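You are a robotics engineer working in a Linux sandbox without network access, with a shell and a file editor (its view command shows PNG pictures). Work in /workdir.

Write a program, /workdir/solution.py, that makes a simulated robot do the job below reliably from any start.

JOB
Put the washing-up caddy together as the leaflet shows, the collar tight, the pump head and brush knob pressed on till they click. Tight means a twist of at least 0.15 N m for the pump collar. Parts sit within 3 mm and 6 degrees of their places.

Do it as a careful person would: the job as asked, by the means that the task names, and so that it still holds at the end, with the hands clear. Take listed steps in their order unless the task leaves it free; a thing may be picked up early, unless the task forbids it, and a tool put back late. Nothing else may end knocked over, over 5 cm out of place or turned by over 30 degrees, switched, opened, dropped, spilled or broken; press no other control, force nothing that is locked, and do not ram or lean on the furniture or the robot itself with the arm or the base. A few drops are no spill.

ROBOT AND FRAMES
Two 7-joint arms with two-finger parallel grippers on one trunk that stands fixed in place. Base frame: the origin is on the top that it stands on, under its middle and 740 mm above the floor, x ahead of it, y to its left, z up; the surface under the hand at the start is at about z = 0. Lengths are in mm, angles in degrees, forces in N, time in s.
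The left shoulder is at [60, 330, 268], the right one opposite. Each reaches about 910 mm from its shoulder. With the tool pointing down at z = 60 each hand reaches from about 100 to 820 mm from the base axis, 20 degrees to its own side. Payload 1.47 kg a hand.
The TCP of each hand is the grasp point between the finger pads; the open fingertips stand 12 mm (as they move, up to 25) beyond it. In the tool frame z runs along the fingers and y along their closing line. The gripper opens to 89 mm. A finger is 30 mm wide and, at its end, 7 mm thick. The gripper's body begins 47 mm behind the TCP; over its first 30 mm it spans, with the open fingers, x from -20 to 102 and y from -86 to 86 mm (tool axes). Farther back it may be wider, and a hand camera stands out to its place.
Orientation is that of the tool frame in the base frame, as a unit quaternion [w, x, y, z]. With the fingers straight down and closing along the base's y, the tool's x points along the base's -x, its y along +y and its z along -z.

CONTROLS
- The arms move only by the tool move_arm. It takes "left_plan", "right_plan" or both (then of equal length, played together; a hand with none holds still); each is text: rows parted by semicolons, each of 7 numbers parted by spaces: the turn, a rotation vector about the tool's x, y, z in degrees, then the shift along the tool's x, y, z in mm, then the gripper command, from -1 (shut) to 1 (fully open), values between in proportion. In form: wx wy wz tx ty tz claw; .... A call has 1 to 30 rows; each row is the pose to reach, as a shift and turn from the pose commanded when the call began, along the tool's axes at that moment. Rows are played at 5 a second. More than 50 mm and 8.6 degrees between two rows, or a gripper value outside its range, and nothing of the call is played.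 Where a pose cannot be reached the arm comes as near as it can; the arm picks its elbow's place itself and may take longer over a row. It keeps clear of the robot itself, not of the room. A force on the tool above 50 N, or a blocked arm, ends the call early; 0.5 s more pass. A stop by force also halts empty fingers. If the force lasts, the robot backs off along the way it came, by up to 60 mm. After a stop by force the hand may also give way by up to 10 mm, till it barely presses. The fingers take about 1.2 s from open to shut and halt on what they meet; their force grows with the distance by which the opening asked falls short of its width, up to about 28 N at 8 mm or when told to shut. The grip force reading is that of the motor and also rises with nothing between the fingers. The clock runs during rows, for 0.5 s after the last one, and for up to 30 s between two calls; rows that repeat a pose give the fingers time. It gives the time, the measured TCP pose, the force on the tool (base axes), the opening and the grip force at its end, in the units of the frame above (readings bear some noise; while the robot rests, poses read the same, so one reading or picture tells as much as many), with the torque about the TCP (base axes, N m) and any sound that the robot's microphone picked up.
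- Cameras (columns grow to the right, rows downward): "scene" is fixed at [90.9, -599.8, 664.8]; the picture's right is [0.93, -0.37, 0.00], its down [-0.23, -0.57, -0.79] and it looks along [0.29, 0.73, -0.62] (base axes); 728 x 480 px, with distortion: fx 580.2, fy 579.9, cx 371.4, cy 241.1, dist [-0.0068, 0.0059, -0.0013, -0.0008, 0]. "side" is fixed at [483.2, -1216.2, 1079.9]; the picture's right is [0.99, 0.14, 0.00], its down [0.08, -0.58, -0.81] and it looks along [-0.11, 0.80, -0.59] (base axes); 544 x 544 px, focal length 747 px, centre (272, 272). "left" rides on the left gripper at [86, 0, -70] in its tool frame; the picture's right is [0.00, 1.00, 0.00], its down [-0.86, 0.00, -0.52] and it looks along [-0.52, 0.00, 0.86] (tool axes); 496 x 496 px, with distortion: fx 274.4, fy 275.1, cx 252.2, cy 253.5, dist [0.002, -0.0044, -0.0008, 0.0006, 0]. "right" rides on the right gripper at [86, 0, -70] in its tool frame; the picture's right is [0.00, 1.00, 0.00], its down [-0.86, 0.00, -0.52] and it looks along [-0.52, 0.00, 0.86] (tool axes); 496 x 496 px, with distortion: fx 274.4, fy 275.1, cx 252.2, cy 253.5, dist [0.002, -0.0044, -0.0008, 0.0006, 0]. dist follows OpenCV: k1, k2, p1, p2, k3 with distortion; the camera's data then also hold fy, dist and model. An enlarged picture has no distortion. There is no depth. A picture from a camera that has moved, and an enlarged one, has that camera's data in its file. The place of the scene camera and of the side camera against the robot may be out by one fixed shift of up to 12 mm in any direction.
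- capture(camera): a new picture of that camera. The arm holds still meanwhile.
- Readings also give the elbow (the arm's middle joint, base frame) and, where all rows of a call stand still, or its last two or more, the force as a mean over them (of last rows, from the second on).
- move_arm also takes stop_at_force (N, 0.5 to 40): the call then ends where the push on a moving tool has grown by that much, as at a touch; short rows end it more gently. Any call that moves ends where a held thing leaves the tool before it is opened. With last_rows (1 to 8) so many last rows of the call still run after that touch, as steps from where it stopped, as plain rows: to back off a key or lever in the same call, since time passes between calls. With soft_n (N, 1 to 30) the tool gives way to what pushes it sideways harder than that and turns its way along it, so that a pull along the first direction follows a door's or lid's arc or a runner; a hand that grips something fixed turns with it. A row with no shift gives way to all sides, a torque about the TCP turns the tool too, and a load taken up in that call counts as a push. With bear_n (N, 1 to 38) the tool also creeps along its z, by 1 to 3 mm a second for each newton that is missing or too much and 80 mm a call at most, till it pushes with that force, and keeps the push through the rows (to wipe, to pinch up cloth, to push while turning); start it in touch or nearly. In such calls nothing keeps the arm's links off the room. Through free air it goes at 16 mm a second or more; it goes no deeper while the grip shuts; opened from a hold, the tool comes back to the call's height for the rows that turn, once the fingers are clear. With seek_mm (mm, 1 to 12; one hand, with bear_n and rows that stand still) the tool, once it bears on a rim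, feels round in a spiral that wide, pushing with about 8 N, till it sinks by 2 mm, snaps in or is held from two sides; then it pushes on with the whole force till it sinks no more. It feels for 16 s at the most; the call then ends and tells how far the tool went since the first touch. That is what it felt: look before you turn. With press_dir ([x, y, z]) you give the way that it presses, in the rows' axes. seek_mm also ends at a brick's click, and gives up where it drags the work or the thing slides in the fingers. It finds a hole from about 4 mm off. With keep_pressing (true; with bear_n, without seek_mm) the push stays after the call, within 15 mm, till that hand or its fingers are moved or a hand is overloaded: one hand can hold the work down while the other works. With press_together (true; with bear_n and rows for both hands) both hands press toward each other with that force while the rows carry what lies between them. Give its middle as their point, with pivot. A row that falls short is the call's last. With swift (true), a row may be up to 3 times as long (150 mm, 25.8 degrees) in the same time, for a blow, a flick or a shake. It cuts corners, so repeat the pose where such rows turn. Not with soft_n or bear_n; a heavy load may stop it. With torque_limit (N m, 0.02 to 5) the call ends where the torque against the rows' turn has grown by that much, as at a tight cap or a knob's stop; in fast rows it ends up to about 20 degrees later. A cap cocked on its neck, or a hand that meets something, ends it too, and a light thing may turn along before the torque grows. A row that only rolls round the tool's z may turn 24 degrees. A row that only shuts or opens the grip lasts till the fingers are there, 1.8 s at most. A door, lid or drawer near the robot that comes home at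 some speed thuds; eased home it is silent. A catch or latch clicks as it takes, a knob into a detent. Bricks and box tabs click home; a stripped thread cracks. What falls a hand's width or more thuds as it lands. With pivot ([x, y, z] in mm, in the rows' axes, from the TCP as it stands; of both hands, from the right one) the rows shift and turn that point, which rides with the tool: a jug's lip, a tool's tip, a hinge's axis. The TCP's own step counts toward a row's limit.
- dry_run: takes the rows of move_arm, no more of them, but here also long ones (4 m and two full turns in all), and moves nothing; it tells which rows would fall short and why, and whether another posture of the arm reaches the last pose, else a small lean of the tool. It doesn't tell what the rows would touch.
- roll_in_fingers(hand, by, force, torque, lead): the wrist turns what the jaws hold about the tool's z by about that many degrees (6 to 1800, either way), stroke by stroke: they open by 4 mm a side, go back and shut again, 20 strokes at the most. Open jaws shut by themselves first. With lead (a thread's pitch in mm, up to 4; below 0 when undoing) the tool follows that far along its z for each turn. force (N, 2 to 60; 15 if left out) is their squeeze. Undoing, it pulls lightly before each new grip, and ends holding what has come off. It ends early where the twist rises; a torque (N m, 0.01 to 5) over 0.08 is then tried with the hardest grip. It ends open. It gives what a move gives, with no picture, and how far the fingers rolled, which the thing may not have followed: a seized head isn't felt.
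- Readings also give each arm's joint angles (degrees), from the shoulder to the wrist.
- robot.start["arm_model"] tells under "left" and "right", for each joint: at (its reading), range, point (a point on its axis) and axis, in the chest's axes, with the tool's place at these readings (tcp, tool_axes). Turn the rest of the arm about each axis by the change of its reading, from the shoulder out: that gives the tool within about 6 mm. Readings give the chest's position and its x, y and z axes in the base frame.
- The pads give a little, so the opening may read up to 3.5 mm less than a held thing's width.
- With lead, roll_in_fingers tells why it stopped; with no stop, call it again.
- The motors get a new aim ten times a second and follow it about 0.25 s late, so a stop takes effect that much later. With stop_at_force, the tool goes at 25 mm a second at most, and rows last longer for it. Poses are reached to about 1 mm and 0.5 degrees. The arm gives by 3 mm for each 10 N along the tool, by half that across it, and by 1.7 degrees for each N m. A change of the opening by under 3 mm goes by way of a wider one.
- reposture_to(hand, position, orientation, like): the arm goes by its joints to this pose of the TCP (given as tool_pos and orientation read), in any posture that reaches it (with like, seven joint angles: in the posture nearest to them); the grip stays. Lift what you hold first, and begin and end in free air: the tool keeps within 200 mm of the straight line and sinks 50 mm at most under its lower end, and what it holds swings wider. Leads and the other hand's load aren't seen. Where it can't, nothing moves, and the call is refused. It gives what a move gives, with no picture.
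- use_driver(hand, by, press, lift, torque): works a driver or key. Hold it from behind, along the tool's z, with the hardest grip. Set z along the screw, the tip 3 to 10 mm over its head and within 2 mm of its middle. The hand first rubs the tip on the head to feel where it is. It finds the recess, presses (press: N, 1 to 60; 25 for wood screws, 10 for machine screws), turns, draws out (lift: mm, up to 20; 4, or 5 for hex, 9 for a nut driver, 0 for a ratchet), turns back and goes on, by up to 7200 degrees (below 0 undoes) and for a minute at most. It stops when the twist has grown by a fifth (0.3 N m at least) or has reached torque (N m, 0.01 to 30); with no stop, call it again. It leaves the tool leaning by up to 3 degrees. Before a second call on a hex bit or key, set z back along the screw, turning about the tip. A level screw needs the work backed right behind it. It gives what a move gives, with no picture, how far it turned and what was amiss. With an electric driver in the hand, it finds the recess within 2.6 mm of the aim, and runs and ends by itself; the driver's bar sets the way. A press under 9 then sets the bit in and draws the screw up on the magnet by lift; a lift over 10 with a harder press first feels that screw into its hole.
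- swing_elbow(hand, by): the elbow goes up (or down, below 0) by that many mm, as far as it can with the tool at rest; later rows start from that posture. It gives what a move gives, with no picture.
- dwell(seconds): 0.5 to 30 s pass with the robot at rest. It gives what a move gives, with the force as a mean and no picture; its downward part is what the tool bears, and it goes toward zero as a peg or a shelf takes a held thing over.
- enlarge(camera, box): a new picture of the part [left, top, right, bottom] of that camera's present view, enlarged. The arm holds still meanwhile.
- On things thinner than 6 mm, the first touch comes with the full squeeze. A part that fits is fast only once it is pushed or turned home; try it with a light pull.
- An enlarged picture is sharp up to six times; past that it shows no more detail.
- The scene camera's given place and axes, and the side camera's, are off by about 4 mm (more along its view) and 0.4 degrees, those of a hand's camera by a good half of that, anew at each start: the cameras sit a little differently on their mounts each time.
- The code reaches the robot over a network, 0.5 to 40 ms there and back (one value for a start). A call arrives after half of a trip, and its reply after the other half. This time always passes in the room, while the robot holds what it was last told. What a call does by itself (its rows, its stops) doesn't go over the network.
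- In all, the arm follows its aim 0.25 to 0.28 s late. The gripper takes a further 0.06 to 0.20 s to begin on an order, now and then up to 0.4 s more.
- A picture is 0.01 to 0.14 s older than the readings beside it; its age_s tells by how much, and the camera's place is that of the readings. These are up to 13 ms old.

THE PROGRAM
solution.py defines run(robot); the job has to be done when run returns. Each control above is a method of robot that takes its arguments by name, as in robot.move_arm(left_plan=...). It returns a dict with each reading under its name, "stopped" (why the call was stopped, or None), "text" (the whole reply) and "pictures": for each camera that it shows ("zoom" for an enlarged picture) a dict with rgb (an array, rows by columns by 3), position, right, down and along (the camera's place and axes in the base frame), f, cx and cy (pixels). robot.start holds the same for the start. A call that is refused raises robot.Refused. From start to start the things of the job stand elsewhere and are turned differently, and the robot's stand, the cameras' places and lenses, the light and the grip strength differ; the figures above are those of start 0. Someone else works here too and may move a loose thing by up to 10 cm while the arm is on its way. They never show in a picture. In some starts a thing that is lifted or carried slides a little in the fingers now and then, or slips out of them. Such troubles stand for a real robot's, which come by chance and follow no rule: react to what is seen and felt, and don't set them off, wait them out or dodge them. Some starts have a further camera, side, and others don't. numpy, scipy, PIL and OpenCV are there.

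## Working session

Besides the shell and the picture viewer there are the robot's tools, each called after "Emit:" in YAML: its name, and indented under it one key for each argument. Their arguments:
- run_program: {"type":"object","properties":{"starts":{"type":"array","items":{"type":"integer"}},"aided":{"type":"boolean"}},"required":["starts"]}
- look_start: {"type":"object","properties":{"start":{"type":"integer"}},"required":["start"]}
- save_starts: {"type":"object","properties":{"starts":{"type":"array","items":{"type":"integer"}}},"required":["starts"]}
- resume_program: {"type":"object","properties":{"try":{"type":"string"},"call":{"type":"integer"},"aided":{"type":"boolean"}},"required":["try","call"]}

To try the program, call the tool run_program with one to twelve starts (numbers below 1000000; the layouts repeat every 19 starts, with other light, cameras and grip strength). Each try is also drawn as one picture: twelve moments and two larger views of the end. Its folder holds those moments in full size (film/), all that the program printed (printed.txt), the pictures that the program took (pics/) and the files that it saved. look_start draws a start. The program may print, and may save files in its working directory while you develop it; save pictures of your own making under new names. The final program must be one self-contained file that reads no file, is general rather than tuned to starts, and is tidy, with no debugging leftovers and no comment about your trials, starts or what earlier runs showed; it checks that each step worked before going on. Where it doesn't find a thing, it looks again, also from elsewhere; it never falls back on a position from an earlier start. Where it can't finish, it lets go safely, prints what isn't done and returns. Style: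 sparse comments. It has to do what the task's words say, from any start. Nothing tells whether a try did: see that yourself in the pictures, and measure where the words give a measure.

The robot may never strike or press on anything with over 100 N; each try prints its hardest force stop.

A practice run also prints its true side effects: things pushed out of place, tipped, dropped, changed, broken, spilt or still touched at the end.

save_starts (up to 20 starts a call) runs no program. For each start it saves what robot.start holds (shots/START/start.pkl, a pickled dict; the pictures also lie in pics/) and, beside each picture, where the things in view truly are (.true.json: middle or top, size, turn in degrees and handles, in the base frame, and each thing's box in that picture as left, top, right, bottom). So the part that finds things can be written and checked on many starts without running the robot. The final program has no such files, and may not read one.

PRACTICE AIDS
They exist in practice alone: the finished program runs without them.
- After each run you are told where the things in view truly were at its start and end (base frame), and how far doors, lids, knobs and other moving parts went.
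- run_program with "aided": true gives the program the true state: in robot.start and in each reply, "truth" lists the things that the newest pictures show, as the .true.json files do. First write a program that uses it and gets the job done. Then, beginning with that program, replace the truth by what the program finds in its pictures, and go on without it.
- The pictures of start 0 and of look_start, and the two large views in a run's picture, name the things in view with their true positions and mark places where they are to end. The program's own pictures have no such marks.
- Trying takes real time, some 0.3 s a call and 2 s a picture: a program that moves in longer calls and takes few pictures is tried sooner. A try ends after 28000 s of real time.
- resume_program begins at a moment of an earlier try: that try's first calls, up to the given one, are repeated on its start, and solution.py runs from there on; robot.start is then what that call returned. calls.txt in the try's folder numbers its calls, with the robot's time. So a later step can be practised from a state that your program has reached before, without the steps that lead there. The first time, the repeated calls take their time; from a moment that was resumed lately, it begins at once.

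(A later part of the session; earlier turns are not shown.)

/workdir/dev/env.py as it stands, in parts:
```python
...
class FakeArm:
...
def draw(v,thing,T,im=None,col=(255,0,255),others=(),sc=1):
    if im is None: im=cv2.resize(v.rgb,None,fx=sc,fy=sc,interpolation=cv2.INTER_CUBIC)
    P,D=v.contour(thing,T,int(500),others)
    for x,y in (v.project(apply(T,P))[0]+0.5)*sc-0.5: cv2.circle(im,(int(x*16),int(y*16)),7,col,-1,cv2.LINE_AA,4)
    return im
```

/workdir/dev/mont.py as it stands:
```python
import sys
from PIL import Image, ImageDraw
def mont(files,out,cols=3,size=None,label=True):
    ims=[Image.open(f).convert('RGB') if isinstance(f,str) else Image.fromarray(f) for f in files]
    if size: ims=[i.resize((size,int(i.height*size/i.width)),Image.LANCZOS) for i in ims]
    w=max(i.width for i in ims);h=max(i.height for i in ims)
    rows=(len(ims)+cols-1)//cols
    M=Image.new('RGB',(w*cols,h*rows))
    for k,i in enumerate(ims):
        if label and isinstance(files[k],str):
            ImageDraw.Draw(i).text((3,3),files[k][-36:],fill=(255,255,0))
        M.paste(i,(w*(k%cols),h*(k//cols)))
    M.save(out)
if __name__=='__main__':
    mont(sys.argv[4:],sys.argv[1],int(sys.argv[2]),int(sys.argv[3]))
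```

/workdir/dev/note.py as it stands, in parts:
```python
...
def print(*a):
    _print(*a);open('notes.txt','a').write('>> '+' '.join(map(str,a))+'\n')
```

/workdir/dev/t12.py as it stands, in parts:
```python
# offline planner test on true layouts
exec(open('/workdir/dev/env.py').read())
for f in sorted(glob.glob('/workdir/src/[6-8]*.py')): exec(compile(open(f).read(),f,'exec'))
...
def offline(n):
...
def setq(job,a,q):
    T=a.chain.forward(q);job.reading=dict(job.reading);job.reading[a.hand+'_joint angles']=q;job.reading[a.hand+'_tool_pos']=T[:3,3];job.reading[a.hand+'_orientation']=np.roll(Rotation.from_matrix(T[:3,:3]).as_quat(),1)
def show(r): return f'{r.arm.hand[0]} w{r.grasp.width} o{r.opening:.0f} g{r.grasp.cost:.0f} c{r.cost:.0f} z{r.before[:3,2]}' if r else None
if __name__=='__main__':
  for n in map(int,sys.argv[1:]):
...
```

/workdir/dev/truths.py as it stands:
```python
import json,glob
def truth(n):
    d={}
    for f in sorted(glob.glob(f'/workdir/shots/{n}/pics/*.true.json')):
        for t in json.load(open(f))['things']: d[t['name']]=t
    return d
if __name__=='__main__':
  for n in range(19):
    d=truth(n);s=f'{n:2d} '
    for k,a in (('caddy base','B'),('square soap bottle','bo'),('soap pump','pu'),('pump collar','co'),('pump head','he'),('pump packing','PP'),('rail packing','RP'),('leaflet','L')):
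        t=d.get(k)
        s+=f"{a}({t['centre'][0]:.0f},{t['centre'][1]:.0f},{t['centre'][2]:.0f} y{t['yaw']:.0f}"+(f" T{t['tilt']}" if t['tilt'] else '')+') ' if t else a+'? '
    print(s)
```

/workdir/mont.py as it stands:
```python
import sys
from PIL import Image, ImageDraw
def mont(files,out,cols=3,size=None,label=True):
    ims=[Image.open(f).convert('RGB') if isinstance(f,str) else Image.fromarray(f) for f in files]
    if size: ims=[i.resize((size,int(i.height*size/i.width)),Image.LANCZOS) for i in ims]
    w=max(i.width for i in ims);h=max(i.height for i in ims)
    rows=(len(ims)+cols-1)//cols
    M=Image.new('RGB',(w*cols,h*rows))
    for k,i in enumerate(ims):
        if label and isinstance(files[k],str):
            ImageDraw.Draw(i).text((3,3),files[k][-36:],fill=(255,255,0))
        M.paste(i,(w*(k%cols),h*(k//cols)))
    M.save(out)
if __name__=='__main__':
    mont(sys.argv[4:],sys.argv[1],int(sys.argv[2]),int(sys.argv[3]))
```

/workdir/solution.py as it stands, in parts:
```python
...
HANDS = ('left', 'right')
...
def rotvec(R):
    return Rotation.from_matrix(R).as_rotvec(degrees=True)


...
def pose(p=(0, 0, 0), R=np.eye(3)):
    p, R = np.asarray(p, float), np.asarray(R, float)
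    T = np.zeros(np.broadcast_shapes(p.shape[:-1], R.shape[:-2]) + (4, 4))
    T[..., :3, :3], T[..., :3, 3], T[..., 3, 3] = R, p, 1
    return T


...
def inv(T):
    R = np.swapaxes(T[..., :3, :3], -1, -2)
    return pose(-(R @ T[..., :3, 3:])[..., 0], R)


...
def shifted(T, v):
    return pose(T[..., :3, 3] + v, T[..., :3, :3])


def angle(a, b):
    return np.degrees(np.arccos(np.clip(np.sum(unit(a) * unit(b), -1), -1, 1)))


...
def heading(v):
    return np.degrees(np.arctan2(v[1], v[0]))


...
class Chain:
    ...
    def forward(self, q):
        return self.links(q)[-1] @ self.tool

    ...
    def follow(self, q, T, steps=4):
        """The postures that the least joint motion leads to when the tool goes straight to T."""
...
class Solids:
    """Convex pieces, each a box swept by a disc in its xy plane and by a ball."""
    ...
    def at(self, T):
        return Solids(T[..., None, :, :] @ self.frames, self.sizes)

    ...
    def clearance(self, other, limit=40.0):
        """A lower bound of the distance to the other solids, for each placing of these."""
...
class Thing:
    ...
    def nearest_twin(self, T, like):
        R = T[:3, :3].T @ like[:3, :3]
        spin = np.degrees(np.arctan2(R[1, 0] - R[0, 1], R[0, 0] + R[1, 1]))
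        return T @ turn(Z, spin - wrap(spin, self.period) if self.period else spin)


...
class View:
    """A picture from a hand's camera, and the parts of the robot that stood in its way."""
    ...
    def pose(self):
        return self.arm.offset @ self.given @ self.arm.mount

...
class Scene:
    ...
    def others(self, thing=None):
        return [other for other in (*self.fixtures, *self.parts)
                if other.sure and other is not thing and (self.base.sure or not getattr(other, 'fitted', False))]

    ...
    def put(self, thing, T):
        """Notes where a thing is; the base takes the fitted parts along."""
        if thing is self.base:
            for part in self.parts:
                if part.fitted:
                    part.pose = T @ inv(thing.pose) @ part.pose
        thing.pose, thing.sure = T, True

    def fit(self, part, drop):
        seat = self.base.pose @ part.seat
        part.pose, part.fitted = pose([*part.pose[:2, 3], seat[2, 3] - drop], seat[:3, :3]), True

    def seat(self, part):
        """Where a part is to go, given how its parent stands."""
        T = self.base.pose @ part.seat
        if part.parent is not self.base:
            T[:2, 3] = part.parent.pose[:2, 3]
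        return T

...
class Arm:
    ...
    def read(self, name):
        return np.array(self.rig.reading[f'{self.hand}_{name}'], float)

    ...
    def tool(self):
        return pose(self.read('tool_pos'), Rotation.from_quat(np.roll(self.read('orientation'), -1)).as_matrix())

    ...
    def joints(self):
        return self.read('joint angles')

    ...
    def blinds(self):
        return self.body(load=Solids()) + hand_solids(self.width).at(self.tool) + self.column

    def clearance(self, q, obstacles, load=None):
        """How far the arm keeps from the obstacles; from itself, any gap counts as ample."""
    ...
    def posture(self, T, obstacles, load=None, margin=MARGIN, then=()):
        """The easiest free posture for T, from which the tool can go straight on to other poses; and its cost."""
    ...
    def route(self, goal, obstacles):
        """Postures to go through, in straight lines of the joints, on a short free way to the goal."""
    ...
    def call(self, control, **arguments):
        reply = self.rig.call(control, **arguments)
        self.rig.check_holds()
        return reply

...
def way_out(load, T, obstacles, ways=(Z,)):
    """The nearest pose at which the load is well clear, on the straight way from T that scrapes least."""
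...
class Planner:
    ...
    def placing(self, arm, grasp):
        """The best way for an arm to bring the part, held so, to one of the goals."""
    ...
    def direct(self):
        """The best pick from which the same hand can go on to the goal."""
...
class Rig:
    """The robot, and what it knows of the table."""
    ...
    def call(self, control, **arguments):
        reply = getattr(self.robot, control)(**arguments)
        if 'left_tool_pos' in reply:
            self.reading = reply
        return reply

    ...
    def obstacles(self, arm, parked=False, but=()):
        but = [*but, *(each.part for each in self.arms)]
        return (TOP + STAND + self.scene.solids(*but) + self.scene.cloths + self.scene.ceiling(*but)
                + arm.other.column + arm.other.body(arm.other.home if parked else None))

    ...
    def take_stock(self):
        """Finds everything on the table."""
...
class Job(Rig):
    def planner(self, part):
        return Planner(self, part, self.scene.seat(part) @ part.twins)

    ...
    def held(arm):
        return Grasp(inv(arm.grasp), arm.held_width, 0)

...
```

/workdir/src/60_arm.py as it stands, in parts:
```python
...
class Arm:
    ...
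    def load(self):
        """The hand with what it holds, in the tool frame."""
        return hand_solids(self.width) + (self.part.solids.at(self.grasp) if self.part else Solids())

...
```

Emit:
run_program:
  starts: [3]

```text
start 3: the program ran to its end; ended at 251 s after 191 calls; force stops 0; side effects: none; picture: runs/018_start3/film.png
truly, at the start (base frame, mm): caddy base middle [258.0, 7.0, 18.0], turned -9.0 degrees; square soap bottle middle [351.0, 273.0, 62.0], turned 72.0 degrees; soap pump middle [422.0, 199.0, 74.0], turned -81.0 degrees; sponge grate middle [297.0, -274.0, 40.0], turned -91.0 degrees; brush head middle [377.0, -236.0, 44.0], turned -91.0 degrees; cloth rail middle [441.0, -278.0, 67.0], turned -1.0 degrees; pump collar middle [270.0, 245.0, 23.0], turned 174.0 degrees; pump head middle [488.0, 12.0, 12.0], turned 81.0 degrees; brush knob middle [375.0, -337.0, 43.0], turned 138.0 degrees; rail packing middle [361.0, -276.0, 12.0], turned -91.0 degrees; leaflet middle [615.0, -20.0, 133.0], turned -90.0 degrees; pump packing middle [360.0, 230.0, 24.0], turned -81.0 degrees; yellow baby t-shirt middle [423.0, -479.0, 23.0], its own corners (two of the hem, then the upper outer ends) [[479.0, -528.0, 35.0], [327.0, -530.0, 2.0], [409.0, -384.0, 1.0], [498.0, -511.0, 27.0]], the middle of its top edge [490.0, -525.0, 2.0], 25% lying open
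truly, at the end (base frame, mm): caddy base middle [258.0, 7.0, 18.0], turned -9.0 degrees; square soap bottle middle [178.0, 11.0, 59.0], turned -9.0 degrees; soap pump middle [178.0, 12.0, 77.0], turned -136.0 degrees; sponge grate middle [297.0, -274.0, 40.0], turned -91.0 degrees; brush head middle [377.0, -236.0, 44.0], turned -91.0 degrees; cloth rail middle [441.0, -278.0, 67.0], turned -1.0 degrees; pump collar middle [181.0, 181.0, 9.0], turned -178.0 degrees; pump head middle [488.0, 12.0, 12.0], turned 81.0 degrees; brush knob middle [375.0, -337.0, 43.0], turned 138.0 degrees; yellow baby t-shirt middle [423.0, -479.0, 23.0], its own corners (two of the hem, then the upper outer ends) [[479.0, -528.0, 35.0], [327.0, -530.0, 2.0], [409.0, -384.0, 1.0], [498.0, -511.0, 27.0]], the middle of its top edge [490.0, -525.0, 2.0], 25% lying open; red baby t-shirt middle [423.0, 467.0, 20.0], its own corners (two of the hem, then the upper outer ends) [[379.0, 488.0, 1.0], [411.0, 484.0, 2.0], [361.0, 497.0, 3.0], [454.0, 413.0, 1.0]], the middle of its top edge [430.0, 536.0, 2.0], 28% lying open; rail packing middle [361.0, -276.0, 12.0], turned -91.0 degrees
gain: the left arm finds no way to its work
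# refused left [116. -21. -69. 148.  93.  -4. -40.] it found no way there; nothing moved
Trying again: the left arm finds no way to its work
# refused left [116. -21. -69. 148.  93.  -4. -40.] it found no way there; nothing moved
Trying again: the left arm finds no way to its work
# refused left [116. -21. -69. 148.  93.  -4. -40.] it found no way there; nothing moved
Trying again: the left arm finds no way to its work
# refused left [116. -21. -69. 148.  93.  -4. -40.] it found no way there; nothing moved
Trying again: the left arm finds no way to its work
# refused left [116. -21. -69. 148.  93.  -4. -40.] it found no way there; nothing moved
Trying again: the left arm finds no way to its work
# refused left [116. -21. -69. 148.  93.  -4. -40.] it found no way there; nothing moved
Trying again: the left arm finds no way to its work
# refused left [116. -21. -69. 148.  93.  -4. -40.] it found no way there; nothing moved
Trying again: the left arm finds no way to its work
# refused left [116. -21. -69. 148.  93.  -4. -40.] it found no way there; nothing moved
Trying again: the left arm finds no way to its work
# refused left [116. -21. -69. 148.  93.  -4. -40.] it found no way there; nothing moved
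Trying again: the left arm finds no way to its work
# refused left [116. -21. -69. 148.  93.  -4. -40.] it found no way there; nothing moved
Trying again: the left arm finds no way to its work
# refused left [116. -21. -69. 148.  93.  -4. -40.] it found no way there; nothing moved
Trying again: the left arm finds no way to its work
# refused left [116. -21. -69. 148.  93.  -4. -40.] it found no way there; nothing moved
Trying again: the left arm finds no way to its work
# refused left [116. -21. -69. 148.  93.  -4. -40.] it found no way there; nothing moved
Trying again: the left arm finds no way to its work
# refused left [116. -21. -69. 148.  93.  -4. -40.] it found no way there; nothing moved
Trying again: the left arm finds no way to its work
# refused left [116. -21. -69. 148.  93.  -4. -40.] it found no way there; nothing moved
Trying again: the left arm finds no way to its work
# refused left [116. -21. -69. 148.  93.  -4. -40.] it found no way there; nothing moved
Trying again: the left arm finds no way to its work
# refused left [116. -21. -69. 148.  93.  -4. -40.] it found no way there; nothing moved
Trying again: the left arm finds no way to its work
Not done: collar, pump head, grate, brush head, knob, rail
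```

```bash
cd /workdir; ls runs/018_start3 | head -50; cut -c1-190 runs/018_start3/notes.txt | head -70
```

```text
calls.txt
film
film.png
n14.pkl
n15.pkl
n16.pkl
n19.pkl
n2.pkl
n21.pkl
n22.pkl
n23.pkl
n26.pkl
n28.pkl
notes.txt
pics
printed.txt
solution.py
#0 c33 60s search leaflet 0.69 [614.9 -18.4   0. ] z[  0   0 100] x-89
#1 c33 61s search base 0.54 [258.5   8.1  -0. ] z[  0   0 100] x-9
#2 c53 120s calibrated base 0.17 [258.1   7.   -0. ] z[  0   0 100] x-9[array([-0.8,  2. , -0.5, -3.2,  2.2,  0.5]), array([-0.7,  1.2, -1.5,  0.7, -0.4, -0.9])]
#3 c53 123s search pump packing 0.69 [360.8 229.9  -0. ] z[  0   0 100] x-81
#4 c53 125s search rail packing 0.72 [ 361.4 -276.3   -0. ] z[  0   0 100] x89
#5 c53 128s search bottle 0.78 [351.5 273.2  14. ] z[  0   0 100] x72
#6 c53 133s search pump 0.63 [422.2 198.7  18. ] z[  0   0 100] x1
#7 c53 137s search collar 0.83 [270.  244.9  14. ] z[  0   0 100] x1
#8 c53 146s search pump head 0.70 [486.1   1.9   0. ] z[  0   0 100] x80
#9 c53 149s search grate 0.75 [ 296.5 -274.6   24. ] z[  0   0 100] x89
#10 c53 154s search brush head 0.62 [ 377.1 -236.5   24. ] z[  0   0 100] x1
#11 c53 157s search knob 0.61 [ 375.1 -338.1   24. ] z[  0   0 100] x0
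#12 c53 159s search rail 0.73 [ 441.2 -278.1    4. ] z[  0   0 100] x-1
#13 c53 159s pick bottle 0.08 [351.5 273.2 161.9] z[   0    0 -100] x-108 left w51.4 tilt0 c11
#14 c59 180s take bottle 0.73 [351.9 272.9  14. ] z[  0   0 100] x72
#15 c73 196s parent base 0.49 d[ 0.4 -0.1  0. ] r[-0. -0.  0.]
#16 c73 196s in hand bottle 0.80 d[ 0.4 -0.   0.1] r[ 0.1 -0.2 -1.4]
#17 c83 206s lowered bottle 6.39 d[ 0.  -0.   6.4] r[-0.1 -0.   0. ] 
#18 c84 209s pushed bottle 0.69 d[-0.1  0.3  0.7] r[-0.4 -0.1 -0.4] 
#19 c88 213s verify bottle 0.74 d[0. 0. 0.] r[-0.3 -0.3  0.1]
#20 c88 213s pick pump 1.60 [422.2 198.7 202.9] z[   0    0 -100] x-179 left w12.1 tilt0 c10
#21 c94 219s take pump 0.67 [420.8 198.8  18. ] z[  0   0 100] x6
#22 c107 239s parent bottle 0.75 d[-0.6  0.5 -0. ] r[-0.  -0.  -0.2]
#23 c107 239s in hand pump 0.57 d[ 1.  -0.2  0.2] r[-0.  -0.6 -0. ]
#24 c117 252s lowered pump 0.24 d[0.6 0.4 0.2] r[-0.2 -0.   0. ] 
#25 c118 254s pushed pump 0.14 d[0.3 0.1 0.1] r[-0.2 -0.   0. ] 
#26 c122 258s verify pump 0.73 d[ 0.1  1.1 -0.7] r[ 0.5  0.3 -0. ]
#27 c122 260s pick collar 4.80 [270.  244.9 110. ] z[   0    0 -100] x136 left w32.2 tilt0 c32
#28 c131 274s take collar 0.77 [271.1 244.3  14. ] z[  0   0 100] x-5
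>> # refused left [116. -21. -69. 148.  93.  -4. -40.] it found no way there; nothing moved
>> Trying again: the left arm finds no way to its work
>> # refused left [116. -21. -69. 148.  93.  -4. -40.] it found no way there; nothing moved
>> Trying again: the left arm finds no way to its work
>> # refused left [116. -21. -69. 148.  93.  -4. -40.] it found no way there; nothing moved
>> Trying again: the left arm finds no way to its work
>> # refused left [116. -21. -69. 148.  93.  -4. -40.] it found no way there; nothing moved
>> Trying again: the left arm finds no way to its work
>> # refused left [116. -21. -69. 148.  93.  -4. -40.] it found no way there; nothing moved
>> Trying again: the left arm finds no way to its work
>> # refused left [116. -21. -69. 148.  93.  -4. -40.] it found no way there; nothing moved
>> Trying again: the left arm finds no way to its work
>> # refused left [116. -21. -69. 148.  93.  -4. -40.] it found no way there; nothing moved
>> Trying again: the left arm finds no way to its work
>> # refused left [116. -21. -69. 148.  93.  -4. -40.] it found no way there; nothing moved
>> Trying again: the left arm finds no way to its work
>> # refused left [116. -21. -69. 148.  93.  -4. -40.] it found no way there; nothing moved
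>> Trying again: the left arm finds no way to its work
>> # refused left [116. -21. -69. 148.  93.  -4. -40.] it found no way there; nothing moved
>> Trying again: the left arm finds no way to its work
>> # refused left [116. -21. -69. 148.  93.  -4. -40.] it found no way there; nothing moved
>> Trying again: the left arm finds no way to its work
>> # refused left [116. -21. -69. 148.  93.  -4. -40.] it found no way there; nothing moved
>> Trying again: the left arm finds no way to its work
>> # refused left [116. -21. -69. 148.  93.  -4. -40.] it found no way there; nothing moved
>> Trying again: the left arm finds no way to its work
>> # refused left [116. -21. -69. 148.  93.  -4. -40.] it found no way there; nothing moved
>> Trying again: the left arm finds no way to its work
>> # refused left [116. -21. -69. 148.  93.  -4. -40.] it found no way there; nothing moved
>> Trying again: the left arm finds no way to its work
>> # refused left [116. -21. -69. 148.  93.  -4. -40.] it found no way there; nothing moved
>> Trying again: the left arm finds no way to its work
>> # refused left [116. -21. -69. 148.  93.  -4. -40.] it found no way there; nothing moved
>> Trying again: the left arm finds no way to its work
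>> # refused left [116. -21. -69. 148.  93.  -4. -40.] it found no way there; nothing moved
>> Trying again: the left arm finds no way to its work
>> # refused left [116. -21. -69. 148.  93.  -4. -40.] it found no way there; nothing moved
>> Trying again: the left arm finds no way to its work
>> # refused left [116. -21. -69. 148.  93.  -4. -40.] it found no way there; nothing moved
>> Trying again: the left arm finds no way to its work
>> # refused left [116. -21. -69. 148.  93.  -4. -40.] it found no way there; nothing moved
```

View /workdir/runs/018_start3/film.png

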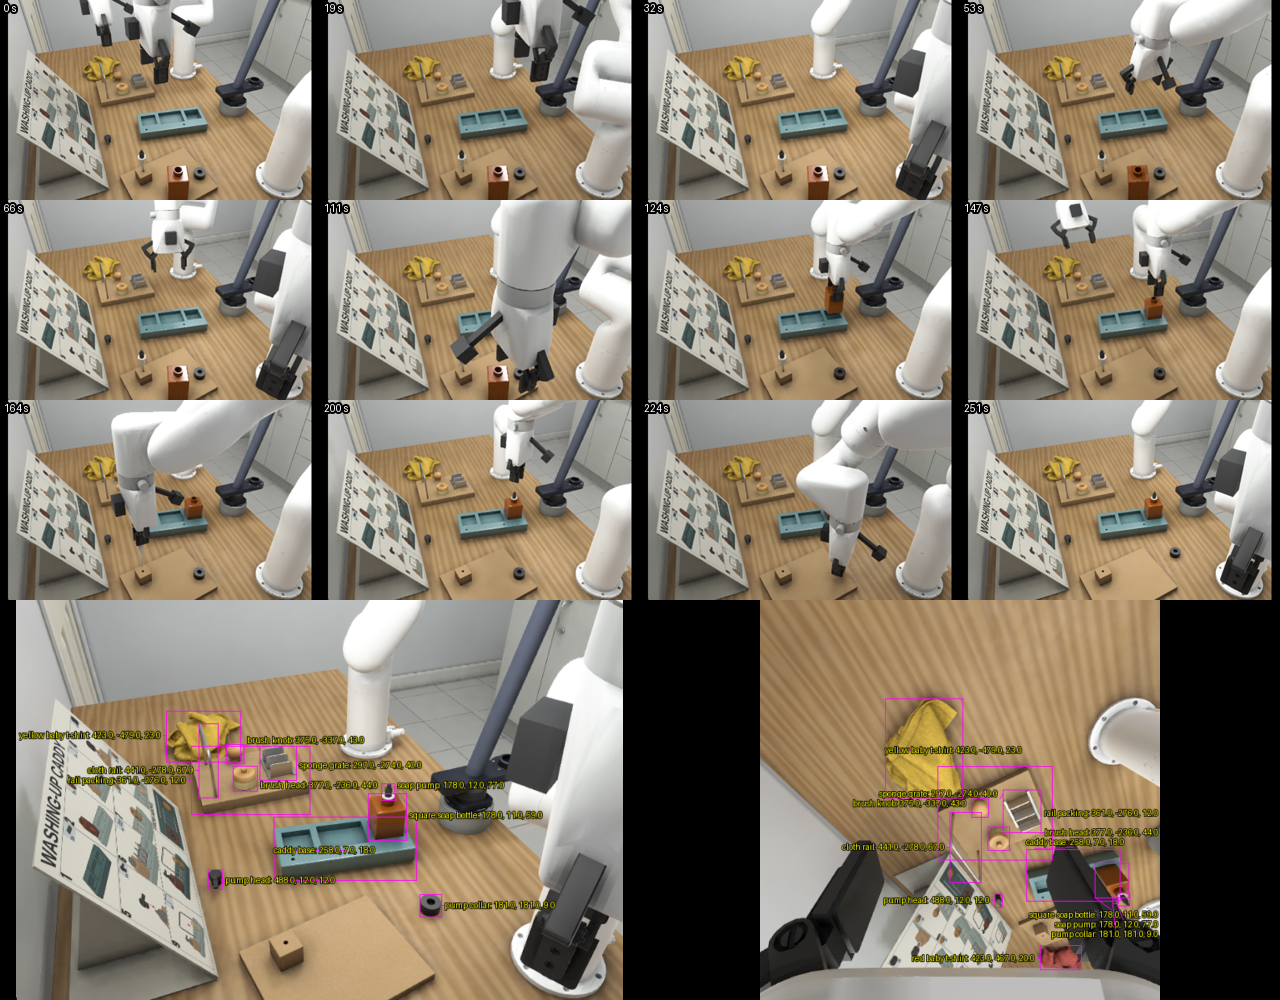

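```bash
cd /workdir; sed -n '128,150p' runs/018_start3/calls.txt | cut -c1-330; tail -12 runs/018_start3/calls.txt | cut -c1-250; python - <<'E'
import pickle
s=pickle.load(open('shots/3/start.pkl','rb'))
print(s['arm_model']['left']['range'])
E
```

```text
128 205.5 s reposture_to
129 207.3 s reposture_to
130 209.2 s reposture_to
131 209.2 s enlarge
132 210.7 s move_arm
133 212.4 s move_arm
134 213.6 s move_arm
135 214.9 s move_arm
136 216.4 s move_arm
137 217.2 s move_arm
138 218.1 s move_arm
139 218.9 s move_arm
140 219.8 s move_arm
141 220.6 s move_arm
142 221.5 s move_arm
143 222.3 s move_arm
144 223.2 s move_arm
145 224.0 s move_arm
146 224.9 s move_arm
147 225.7 s move_arm
148 226.6 s move_arm
149 227.4 s move_arm
150 228.2 s move_arm
157 234.2 s move_arm
158 235.1 s move_arm
159 235.9 s move_arm
160 237.4 s reposture_to
161 240.5 s move_arm
162 241.8 s move_arm
163 244.0 s move_arm
164 245.0 s reposture_to
165 246.5 s reposture_to
166 248.0 s reposture_to
167 249.5 s reposture_to
168 250.9 s reposture_to
[[-175.0, 175.0], [-116.0, 118.0], [-175.0, 175.0], [-3.0, 181.0], [-175.0, 175.0], [-95.0, 178.0], [-175.0, 175.0]]
```

```bash
cd /workdir; cat > dev/note.py <<'E'


import pickle,time,base64,zlib
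np.set_printoptions(precision=1,suppress=True,linewidth=170)
_N=[0];_T0=time.time();_JOB=[None];_STATE=None
def _log(s): open('notes.txt','a').write(s+'\n')
def note(tag,thing=None,score=None,T=None,views=None,was=None,reach=None,text=None):
    job=_JOB[0]
    if not isinstance(thing,Thing): _log(f'# c{job.calls} {tag} {thing} {score} {T}');return
    s=f'#{_N[0]} c{job.calls} {time.time()-_T0:.0f}s {tag} {thing.name} {score:.2f}'
    if T is not None:
        if was is not None:
            if views: T=thing.nearest_twin(T,was)
            s+=f' d{T[:3,3]-was[:3,3]} r{rotvec(T[:3,:3]@was[:3,:3].T)}'
        else: s+=f' {T[:3,3]} z{np.round(T[:3,2]*100).astype(int)} x{heading(T[:3,0]):.0f}'
    if reach: s+=f' {reach.arm.hand} w{reach.grasp.width} tilt{angle(reach.grasp.tool[:3,2],-Z):.0f} c{reach.cost:.0f}'
    if text: s+=' '+text[:80]
    if tag in('lowered','felt','pushed'): s+=' '+' '.join(l[:60] for l in job.reading['text'].split('\n') if 'heard' in l)
    if tag=='calibrated': s+=str([np.r_[a.mount[:3,3],10*rotvec(a.mount[:3,:3])] for a in job.arms])
    _log(s)
    if views:
        pickle.dump(dict(tag=tag,name=thing.name,T=T,was=was,score=score,others={o.name:o.pose for o in job.scene.others(thing)},views=[dict(rgb=v.rgb,f=v.f,centre=v.centre,given=v.given,mount=v.arm.mount,offset=v.arm.offset,colour=v.arm.table_colour,frames=v.blinds.frames,sizes=v.blinds.sizes,hand=v.arm.hand) for v in views]),open(f'n{_N[0]}.pkl','wb'))
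    _N[0]+=1
_PLAIN=(type(None),bool,int,float,str,np.ndarray,np.floating,np.bool_)
def _plain(o): return {k:v for k,v in vars(o).items() if isinstance(v,_PLAIN) or (isinstance(v,list) and all(isinstance(x,_PLAIN) for x in v) and k not in('rests','holds'))}
def _dump(job):
    S=job.scene;start=dict(job.start0);start['pictures']={h:{**start['pictures'][h],'rgb':np.zeros((len(start['pictures'][h]['rgb']),1))} for h in HANDS}
    return dict(start=start,reading={k:v for k,v in job.reading.items() if k!='pictures'},job={k:v for k,v in _plain(job).items()},
        things={t.name:{k:v for k,v in _plain(t).items() if k in('pose','sure','fitted','tight','clicked','tries')} for t in (*S.fixtures,*S.parts)},cloths=(S.cloths.frames,S.cloths.sizes),
        arms=[(_plain(a),a.part and a.part.name) for a in job.arms])
def _load(job,st):
    S=job.scene;T={t.name:t for t in (*S.fixtures,*S.parts)}
    for n,d in st['things'].items(): vars(T[n]).update(d)
    S.cloths=Solids(*st['cloths']);vars(job).update(st['job']);job.reading=st['reading']
    for a,(d,p) in zip(job.arms,st['arms']): vars(a).update(d);a.part=T.get(p)
_init,_call,_advance,_stock,_recover=Rig.__init__,Rig.call,Job.advance,Rig.take_stock,Job.recover
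def _i(self,robot):
    self.calls=0;_JOB[0]=self
    if _STATE:
        class R: start=_STATE['start']
        _init(self,R);self.robot=robot
    else: _init(self,robot)
    self.start0=self.reading
def _c(self,control,**k):
    r=_call(self,control,**k);self.calls+=1
    extra=[l[:150] for l in r['text'].split('\n') if 'heard' in l or 'reach' in l]
    if extra or (r['stopped'] and 'stop_at_force' not in k): _log(f'   c{self.calls} {control} {str(r["stopped"])[:100]} {extra}')
    open('trace.txt','a').write(f'c{self.calls} {control} '+' '.join(f'{a}={np.round(b,0) if isinstance(b,list) else b}' for a,b in k.items() if 'plan' not in a and a not in('orientation','position'))+''.join(f' | {h[0]} {r[h+"_tool_pos"]} w{r[h+"_width"]} F{r[h+"_force"]}' for h in HANDS if h+'_tool_pos' in r and (k.get('hand')==h or h+'_plan' in k))+(f' STOP {r["stopped"][:60]}' if r['stopped'] else '')+'\n')
    return r
def _a(self,part): pickle.dump(_dump(self),open(f's{self.calls}.pkl','wb'));return _advance(self,part)
def _r(self): pickle.dump(_dump(self),open(f's{self.calls}.pkl','wb'));return _recover(self)
def _s(self):
    if _STATE: _load(self,_STATE)
    else: _stock(self)
Rig.__init__,Rig.call,Job.advance,Rig.take_stock,Job.recover=_i,_c,_a,_s,_r
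_print=print
def print(*a):
    _print(*a);_log('>> '+' '.join(map(str,a)))
E
cat > build.sh <<'E'
#!/bin/sh
# build.sh [state.pkl]: debug build, optionally resuming from a saved state
cd /workdir && cat src/*.py dev/note.py > solution.py
[ -n "$1" ] && python -c "
import base64,zlib,sys
print('_STATE=pickle.loads(zlib.decompress(base64.b64decode(%r)))'%base64.b64encode(zlib.compress(open('$1','rb').read())).decode())" >> solution.py
python -c "import ast;ast.parse(open('solution.py').read())"
E
cat > dev/st.py <<'E'
# offline access to saved states: job=state('runs/.../s123.pkl'); views,d=noted('runs/.../n12.pkl')
exec(open('/workdir/dev/env.py').read())
for f in sorted(glob.glob('/workdir/src/[6-9]*.py')): exec(compile(open(f).read(),f,'exec'))
exec(open('/workdir/dev/note.py').read().split('_init,_call,')[0])
def note(*a,**k): pass
def state(path):
    st=pickle.load(open(path,'rb'))
    class R: start=st['start']
    job=Job(R);_load(job,st);return job
def setq(job,a,q):
    T=a.chain.forward(q);job.reading=dict(job.reading);job.reading[a.hand+'_joint angles']=q;job.reading[a.hand+'_tool_pos']=T[:3,3];job.reading[a.hand+'_orientation']=np.roll(Rotation.from_matrix(T[:3,:3]).as_quat(),1)
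def noted(path):
    d=pickle.load(open(path,'rb'));S=Scene();T={t.name:t for t in (*S.fixtures,*S.parts)};V=[]
    for n,p in d['others'].items(): S.put(T[n],p)
    for w in d['views']:
        v=View.__new__(View);a=FakeArm();a.mount,a.offset,a.table_colour,a.hand=w['mount'],w['offset'],w['colour'],w['hand']
        v.rgb,v.f,v.centre,v.given,v.arm,v.blinds=w['rgb'],w['f'],w['centre'],w['given'],a,Solids(w['frames'],w['sizes']);V.append(v)
    return V,T[d['name']],d,S
def show(r): return f'{r.arm.hand[0]} w{r.grasp.width} o{r.opening:.0f} g{r.grasp.cost:.0f} c{r.cost:.0f} z{r.before[:3,2]} q{r.posture.round()}' if r else None
if __name__=='__main__' and len(sys.argv)>2 and sys.argv[0].endswith('st.py'):
    run_=glob.glob(f'/workdir/runs/{sys.argv[1]}*')[0];ims=[]
    for k in sys.argv[2:]:
        V,th,d,S=noted(f'{run_}/n{k}.pkl')
        ims+=[draw(v,th,d['T'],others=S.others(th)) if d['T'] is not None else v.rgb for v in V]
    mont(ims,'/workdir/v/n.png',min(4,len(ims)),400 if len(ims)>2 else None)
E
python - <<'E'
import re
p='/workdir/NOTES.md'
open(p,'a').write("dev/note.py also writes trace.txt and s<calls>.pkl states; ./build.sh runs/X/sK.pkl + resume_program(call=K) resumes; dev/st.py: state(), noted(); 'python dev/st.py 018 15 16' draws notes to v/n.png\n")
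E
cat > dev/t13.py <<'E'
exec(open('/workdir/dev/t12.py').read().split("if __name__")[0])
job=offline(3);S=job.scene
for part in S.parts[:2]: part.pose=S.seat(part);S.fit(part,0)
part=S.parts[2];P=job.planner(part);r=P.direct();print(show(r),r.posture.round())
a=r.arm;job.reading[a.hand+'_width']=r.grasp.width;a.part=part;a.grasp=inv(r.grasp.tool);a.held_width=r.grasp.width;part.sure=False
T=way_out(a.load(), shifted(part.pose@r.grasp.tool, 25 * Z), P.things + P.cloths);print(T[:3,3])
setq(job,a,a.chain.follow(r.posture,T));print(a.joints.round(),a.load().at(a.tool).clearance(job.obstacles(a)))
pl=P.placing(a,job.held(a));print(show(pl),pl.posture.round(),pl.before[:3,3])
print(a.route(pl.posture,job.obstacles(a)).round())
E
python dev/t13.py
```

```text
r w32.2 o46 g5 c28 z[ 0.  0. -1.] [  41.   40.   38.   88.  -27.   61. -148.]
[270.   245.    65.54]
[  42.   44.   36.   90.  -30.   56. -147.] 25.499961790622155
r w32.2 o42 g0 c33 z[ 0.  0. -1.] [  94.  -20.  -22.  143.   -9.   56. -153.] [177.53  10.33 184.54]
[[  42.   44.   36.   90.  -30.   56. -147.]
 [  94.  -20.  -22.  143.   -9.   56. -153.]]
```

```bash
cd /workdir; ./build.sh; cat >> solution.py <<'E'
_adv2=Job.advance
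def _a2(self,part):
    if part.name=='collar' and any(a.part for a in self.arms):
        pickle.dump(_dump(self),open(f's{self.calls}.pkl','wb'));raise SystemExit
    return _adv2(self,part)
Job.advance=_a2
_run=run
def run(robot):
    try: _run(robot)
    except SystemExit: pass
E
```

```text
(no output)
```

Emit:
run_program:
  starts: [3]
  aided: true

```text
start 3: the program ran to its end; ended at 222 s after 141 calls; force stops 0; side effects: caddy collar is still touched; picture: runs/019_start3/film.png
truly, at the start (base frame, mm): caddy base middle [258.0, 7.0, 18.0], turned -9.0 degrees; square soap bottle middle [351.0, 273.0, 62.0], turned 72.0 degrees; soap pump middle [422.0, 199.0, 74.0], turned -81.0 degrees; sponge grate middle [297.0, -274.0, 40.0], turned -91.0 degrees; brush head middle [377.0, -236.0, 44.0], turned -91.0 degrees; cloth rail middle [441.0, -278.0, 67.0], turned -1.0 degrees; pump collar middle [270.0, 245.0, 23.0], turned 174.0 degrees; pump head middle [488.0, 12.0, 12.0], turned 81.0 degrees; brush knob middle [375.0, -337.0, 43.0], turned 138.0 degrees; rail packing middle [361.0, -276.0, 12.0], turned -91.0 degrees; leaflet middle [615.0, -20.0, 133.0], turned -90.0 degrees; pump packing middle [360.0, 230.0, 24.0], turned -81.0 degrees; yellow baby t-shirt middle [423.0, -479.0, 23.0], its own corners (two of the hem, then the upper outer ends) [[479.0, -528.0, 35.0], [327.0, -530.0, 2.0], [409.0, -384.0, 1.0], [498.0, -511.0, 27.0]], the middle of its top edge [490.0, -525.0, 2.0], 25% lying open
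truly, at the end (base frame, mm): caddy base middle [258.0, 7.0, 18.0], turned -9.0 degrees; square soap bottle middle [177.0, 11.0, 59.0], turned -9.0 degrees; soap pump middle [178.0, 11.0, 77.0], turned -137.0 degrees; sponge grate middle [297.0, -274.0, 40.0], turned -91.0 degrees; brush head middle [377.0, -236.0, 44.0], turned -91.0 degrees; cloth rail middle [441.0, -278.0, 67.0], turned -1.0 degrees; pump collar middle [271.0, 244.0, 48.0], turned 174.0 degrees; pump head middle [488.0, 12.0, 12.0], turned 81.0 degrees; brush knob middle [375.0, -337.0, 43.0], turned 138.0 degrees; pump packing middle [362.0, 229.0, 24.0], turned -81.0 degrees; red baby t-shirt middle [423.0, 467.0, 20.0], its own corners (two of the hem, then the upper outer ends) [[379.0, 488.0, 1.0], [411.0, 484.0, 2.0], [361.0, 497.0, 3.0], [454.0, 413.0, 1.0]], the middle of its top edge [430.0, 536.0, 2.0], 28% lying open; yellow baby t-shirt middle [423.0, -479.0, 23.0], its own corners (two of the hem, then the upper outer ends) [[479.0, -528.0, 35.0], [327.0, -530.0, 2.0], [409.0, -384.0, 1.0], [498.0, -511.0, 27.0]], the middle of its top edge [490.0, -525.0, 2.0], 25% lying open; leaflet middle [615.0, -20.0, 133.0], turned -90.0 degrees; rail packing middle [361.0, -276.0, 12.0], turned -91.0 degrees
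```

```bash
cd /workdir; ls runs/019_start3/s*.pkl; cat > dev/t13.py <<'E'
exec(open('/workdir/dev/st.py').read())
job=state('/workdir/runs/019_start3/s141.pkl');S=job.scene
a=job.arms[0];part=a.part;P=job.planner(part)
print(a.joints.round(),a.tool[:3,3],a.load().at(a.tool).clearance(job.obstacles(a)))
pl=P.placing(a,job.held(a));print(show(pl),pl.before[:3,3])
w=a.route(pl.posture,job.obstacles(a));print(w.round())
for q in w: print(a.chain.forward(q)[:3])
E
python dev/t13.py; sed -n 88,141p runs/019_start3/trace.txt | cut -c1-170
```

```text
runs/019_start3/s108.pkl
runs/019_start3/s128.pkl
runs/019_start3/s141.pkl
runs/019_start3/s53.pkl
runs/019_start3/s64.pkl
runs/019_start3/s97.pkl
[118. -16. -85. 149. 153. -35.  13.] [270.1 244.1  65.2] 25.17752475171726
l w31.4 o41 g0 c37 z[-0.  0. -1.] q[ 61. -23.   8. 147.   4.  56. 147.] [178.2  13.7 184. ]
[[118. -16. -85. 149. 153. -35.  13.]
 [ 61. -23.   8. 147.   4.  56. 147.]]
[[ -0.7   0.7  -0.  270. ]
 [  0.7   0.7   0.  244.7]
 [  0.    0.   -1.   65.2]]
[[  0.2   1.   -0.  178.2]
 [  1.   -0.2   0.   13.7]
 [  0.   -0.   -1.  184. ]]
c88 move_arm  | l [178.4, 10.3, 115.3] w52.0 F[0.1, 0.2, -1.1]
c89 move_arm  | l [178.4, 10.5, 116.3] w52.0 F[0.4, -0.3, 0.0]
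c90 move_arm  | l [178.2, 10.8, 115.8] w52.0 F[-0.2, -0.3, 0.3]
c91 move_arm  | l [178.2, 10.9, 115.6] w52.0 F[0.7, -0.6, -0.7]
c92 move_arm stop_at_force=5 | l [178.1, 10.4, 94.4] w52.0 F[0.3, 0.6, -0.5] STOP stopped in row 13 (left hand): the force on the tool changed
c93 move_arm stop_at_force=12 | l [177.8, 10.7, 90.0] w52.0 F[-0.2, 1.1, 1.5] STOP stopped in row 6 (left hand): the force on the tool changed 
c94 move_arm  | l [177.9, 11.0, 89.9] w61.7 F[0.1, 2.4, 0.3]
c95 move_arm  | l [177.0, 11.3, 161.3] w62.4 F[-0.8, -0.2, 0.1]
c96 enlarge camera=left box=[149 117 352 321]
c97 enlarge camera=right box=[141  90 359 308]
c98 reposture_to hand=right like=[  0. -27.   2. 142.  31.  72.  69.] | r [370.2, -212.9, 249.7] w88.9 F[-0.4, -0.1, -0.7]
c99 reposture_to hand=right like=[-33. -31.  -0. 121.  -0.  91.  87.] | r [319.9, -500.5, 379.9] w88.9 F[0.7, -0.3, 0.1]
c100 move_arm  | l [177.0, 11.1, 161.0] w26.3 F[-0.3, -0.4, 0.2]
c101 reposture_to hand=left like=[  60.  -19.  -14.  142.   -4.   55. -135.] | l [313.1, 69.3, 193.0] w26.3 F[-0.1, -0.7, -0.2]
c102 reposture_to hand=left like=[  60.  -18.  -38.  136.  -13.   59. -148.] | l [422.3, 199.2, 203.0] w26.3 F[-0.2, 0.0, 0.1]
c103 enlarge camera=left box=[161 124 343 306]
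c104 move_arm  | l [420.4, 199.5, 165.3] w26.3 F[-0.2, -1.2, -0.2]
c105 move_arm stop_at_force=6 | l [421.1, 198.2, 136.3] w26.3 F[-0.7, 0.1, -1.3]
c106 move_arm stop_at_force=6 | l [420.2, 199.7, 131.7] w26.3 F[-0.4, -0.8, 0.7]
c107 move_arm  | l [420.2, 199.7, 132.7] w12.3 F[-0.3, -0.5, 0.0]
c108 move_arm  | l [420.6, 200.1, 187.4] w12.3 F[1.2, 0.0, -0.2]
c109 move_arm  | r [319.9, -500.2, 379.8] w88.9 F[-1.3, 0.3, 0.1]
c110 reposture_to hand=left like=[ 100.  -30.  -27.  139.  -13.   69. -153.] | l [177.7, 11.1, 245.8] w12.3 F[0.5, -0.5, 0.5]
c111 move_arm stop_at_force=6 | l [177.3, 11.5, 236.0] w12.3 F[0.9, -0.6, -0.1]
c112 reposture_to hand=right like=[-11. -27.  -4. 133. -41.  44.  17.] | r [486.6, -525.3, 382.3] w88.9 F[0.0, 0.2, -0.8]
c113 reposture_to hand=right like=[ 11. -23.  -8. 145. -81.  -2. -53.] | r [534.4, -221.2, 325.4] w88.9 F[0.1, 0.5, -0.4]
c114 reposture_to hand=right like=[  32.  -18.  -12.  157. -121.  -49. -123.] | r [189.3, -59.4, 208.9] w88.9 F[0.4, -0.2, 0.0]
c115 enlarge camera=left box=[ 87  65 419 396]
c116 enlarge camera=right box=[ 84  54 421 391]
c117 move_arm  | l [177.2, 12.3, 226.4] w12.3 F[-1.0, 0.8, -0.3]
c118 move_arm stop_at_force=5 | l [177.1, 11.3, 223.2] w12.3 F[-0.3, -0.2, 0.4]
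c119 move_arm  | l [177.3, 12.4, 223.8] w12.3 F[0.0, 0.9, -0.7]
c120 move_arm  | l [177.4, 12.3, 223.9] w12.3 F[0.0, 0.4, -0.6]
c121 move_arm  | l [176.9, 11.5, 224.1] w12.3 F[0.3, -0.1, 0.1]
c122 move_arm  | l [177.1, 12.3, 222.9] w12.3 F[-0.4, 0.1, -0.7]
c123 move_arm stop_at_force=5 | l [177.0, 12.4, 135.5] w12.3 F[0.4, 0.1, 1.2] STOP stopped in row 30 (left hand): the force on the tool changed
c124 move_arm stop_at_force=12 | l [177.2, 11.8, 135.8] w12.3 F[-0.3, 1.2, 0.6] STOP stopped in row 4 (left hand): the force on the tool changed 
c125 move_arm  | l [177.2, 11.8, 135.7] w22.1 F[0.8, 0.0, 0.2]
c126 move_arm  | l [176.3, 13.1, 206.5] w22.1 F[0.0, 0.3, -0.7]
c127 enlarge camera=left box=[154 121 351 317]
c128 enlarge camera=right box=[151  57 355 261]
c129 reposture_to hand=right like=[  9. -23.  -7. 145. -80.  -3. -53.] | r [533.4, -222.2, 325.1] w88.9 F[-0.2, 0.4, -0.1]
c130 reposture_to hand=right like=[-12. -27.  -4. 133. -40.  44.  17.] | r [484.7, -525.0, 381.4] w88.9 F[-0.2, -0.5, -0.5]
c131 reposture_to hand=right like=[-33. -31.  -0. 121.  -0.  91.  87.] | r [319.8, -500.3, 380.0] w88.9 F[-0.4, -0.5, 1.1]
c132 move_arm  | l [176.1, 13.2, 206.2] w45.9 F[0.3, 0.3, -0.3]
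c133 reposture_to hand=left like=[ 98. -26. -38. 146.  42.  25. -97.] | l [248.1, -95.5, 267.9] w45.9 F[0.0, 0.3, -0.8]
c134 reposture_to hand=left like=[100. -25. -52. 147.  96. -10. -40.] | l [419.9, 49.4, 201.2] w45.9 F[-1.0, -0.2, -0.5]
c135 reposture_to hand=left like=[103. -23. -66. 148. 150. -46.  17.] | l [269.9, 244.1, 110.2] w45.9 F[0.0, 0.1, -0.5]
c136 enlarge camera=left box=[202 190 303 291]
c137 move_arm  | l [273.7, 243.9, 72.2] w45.9 F[-0.3, -0.3, -0.3]
c138 move_arm stop_at_force=6 | l [270.5, 244.6, 42.8] w45.9 F[-0.3, -0.6, -0.1]
c139 move_arm stop_at_force=6 | l [270.4, 244.4, 40.0] w45.9 F[-0.3, -0.6, 0.0]
c140 move_arm  | l [270.6, 244.5, 40.0] w31.4 F[0.1, -0.2, 0.0]
c141 move_arm  | l [270.1, 244.1, 65.2] w31.4 F[-0.3, 1.3, -0.9]
```

```bash
cd /workdir; ./build.sh runs/019_start3/s141.pkl; cat >> solution.py <<'E'
def run(robot):
    job=Job(robot);job.take_stock();a=job.arms[0];q0=a.joints
    def go(q):
        q=np.array(q,float);T=a.chain.forward(q)
        try:
            robot_reply=job.call('reposture_to',hand='left',position=T[:3,3].tolist(),like=q.tolist(),orientation=np.roll(Rotation.from_matrix(T[:3,:3]).as_quat(),1).tolist())
            print('ok',q,T[:3,3],T[:3,2]*10,a.joints);return True
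        except robot.Refused as e: print('refused',q,T[:3,3],T[:3,2]*10,e)
    for q in ([116,-21,-69,148,93,-4,-40],[116,-21,-69,148,93,-12,-40],[116,-21,-69,148,93,-25,-40],[116,-21,-69,148,93,12,-40],[116,-21,-69,140,93,-4,-40],[104,-18,-62,148,116,-12,46]):
        if go(q): go(q0)
E
```

```text
(no output)
```

Emit:
resume_program:
  try: "019_start3"
  call: 141
  aided: true

```text
start 3: the program ran to its end; ended at 232 s after 9 calls; force stops 0; side effects: caddy collar is still touched; picture: runs/020_start3/film.png
truly, at the start (base frame, mm): caddy base middle [258.0, 7.0, 18.0], turned -9.0 degrees; square soap bottle middle [351.0, 273.0, 62.0], turned 72.0 degrees; soap pump middle [422.0, 199.0, 74.0], turned -81.0 degrees; sponge grate middle [297.0, -274.0, 40.0], turned -91.0 degrees; brush head middle [377.0, -236.0, 44.0], turned -91.0 degrees; cloth rail middle [441.0, -278.0, 67.0], turned -1.0 degrees; pump collar middle [270.0, 245.0, 23.0], turned 174.0 degrees; pump head middle [488.0, 12.0, 12.0], turned 81.0 degrees; brush knob middle [375.0, -337.0, 43.0], turned 138.0 degrees; rail packing middle [361.0, -276.0, 12.0], turned -91.0 degrees; leaflet middle [615.0, -20.0, 133.0], turned -90.0 degrees; pump packing middle [360.0, 230.0, 24.0], turned -81.0 degrees; yellow baby t-shirt middle [423.0, -479.0, 23.0], its own corners (two of the hem, then the upper outer ends) [[479.0, -528.0, 35.0], [327.0, -530.0, 2.0], [409.0, -384.0, 1.0], [498.0, -511.0, 27.0]], the middle of its top edge [490.0, -525.0, 2.0], 25% lying open
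truly, at the end (base frame, mm): caddy base middle [258.0, 7.0, 18.0], turned -9.0 degrees; square soap bottle middle [177.0, 11.0, 59.0], turned -9.0 degrees; soap pump middle [178.0, 11.0, 77.0], turned -137.0 degrees; sponge grate middle [297.0, -274.0, 40.0], turned -91.0 degrees; brush head middle [377.0, -236.0, 44.0], turned -91.0 degrees; cloth rail middle [441.0, -278.0, 67.0], turned -1.0 degrees; pump collar middle [270.0, 245.0, 48.0], turned -176.0 degrees; pump head middle [488.0, 12.0, 12.0], turned 81.0 degrees; brush knob middle [375.0, -337.0, 43.0], turned 138.0 degrees; pump packing middle [362.0, 229.0, 24.0], turned -81.0 degrees; red baby t-shirt middle [423.0, 467.0, 20.0], its own corners (two of the hem, then the upper outer ends) [[379.0, 488.0, 1.0], [411.0, 484.0, 2.0], [361.0, 497.0, 3.0], [454.0, 413.0, 1.0]], the middle of its top edge [430.0, 536.0, 2.0], 28% lying open; yellow baby t-shirt middle [423.0, -479.0, 23.0], its own corners (two of the hem, then the upper outer ends) [[479.0, -528.0, 35.0], [327.0, -530.0, 2.0], [409.0, -384.0, 1.0], [498.0, -511.0, 27.0]], the middle of its top edge [490.0, -525.0, 2.0], 25% lying open; leaflet middle [615.0, -20.0, 133.0], turned -90.0 degrees; rail packing middle [361.0, -276.0, 12.0], turned -91.0 degrees
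refused [116. -21. -69. 148.  93.  -4. -40.] [392.9  35.4 139. ] [ 2.8 -6.  -7.5] it found no way there; nothing moved
ok [116. -21. -69. 148.  93. -12. -40.] [411.1  66.5 138.1] [ 3.7 -5.  -7.8] [116.1 -21.6 -69.  148.5  90.8 -12.7 -38. ]
refused [117.7 -15.5 -85.1 149.2 152.6 -35.4  12.8] [270.  244.7  65.2] [ -0.   0. -10.] it found no way there; nothing moved
ok [116. -21. -69. 148.  93. -25. -40.] [434.9 119.5 145.4] [ 4.9 -3.1 -8.1] [113.4 -18.4 -66.9 147.4  95.8 -22.8 -41.6]
ok [117.7 -15.5 -85.1 149.2 152.6 -35.4  12.8] [270.  244.7  65.2] [ -0.   0. -10.] [117.6 -16.6 -84.7 149.3 151.3 -35.9  14.2]
refused [116. -21. -69. 148.  93.  12. -40.] [350.  -20.5 152.8] [ 0.9 -7.7 -6.3] it found no way there; nothing moved
refused [116. -21. -69. 140.  93.  -4. -40.] [443.2  11.  199. ] [ 3.7 -6.6 -6.6] it found no way there; nothing moved
ok [104. -18. -62. 148. 116. -12.  46.] [400.1 115.5 123.1] [ 3.9 -4.2 -8.2] [104.2 -18.7 -62.  148.2 114.8 -12.6  47. ]
ok [117.7 -15.5 -85.1 149.2 152.6 -35.4  12.8] [270.  244.7  65.2] [ -0.   0. -10.] [116.  -16.6 -82.9 149.8 150.9 -35.6  14.8]
```

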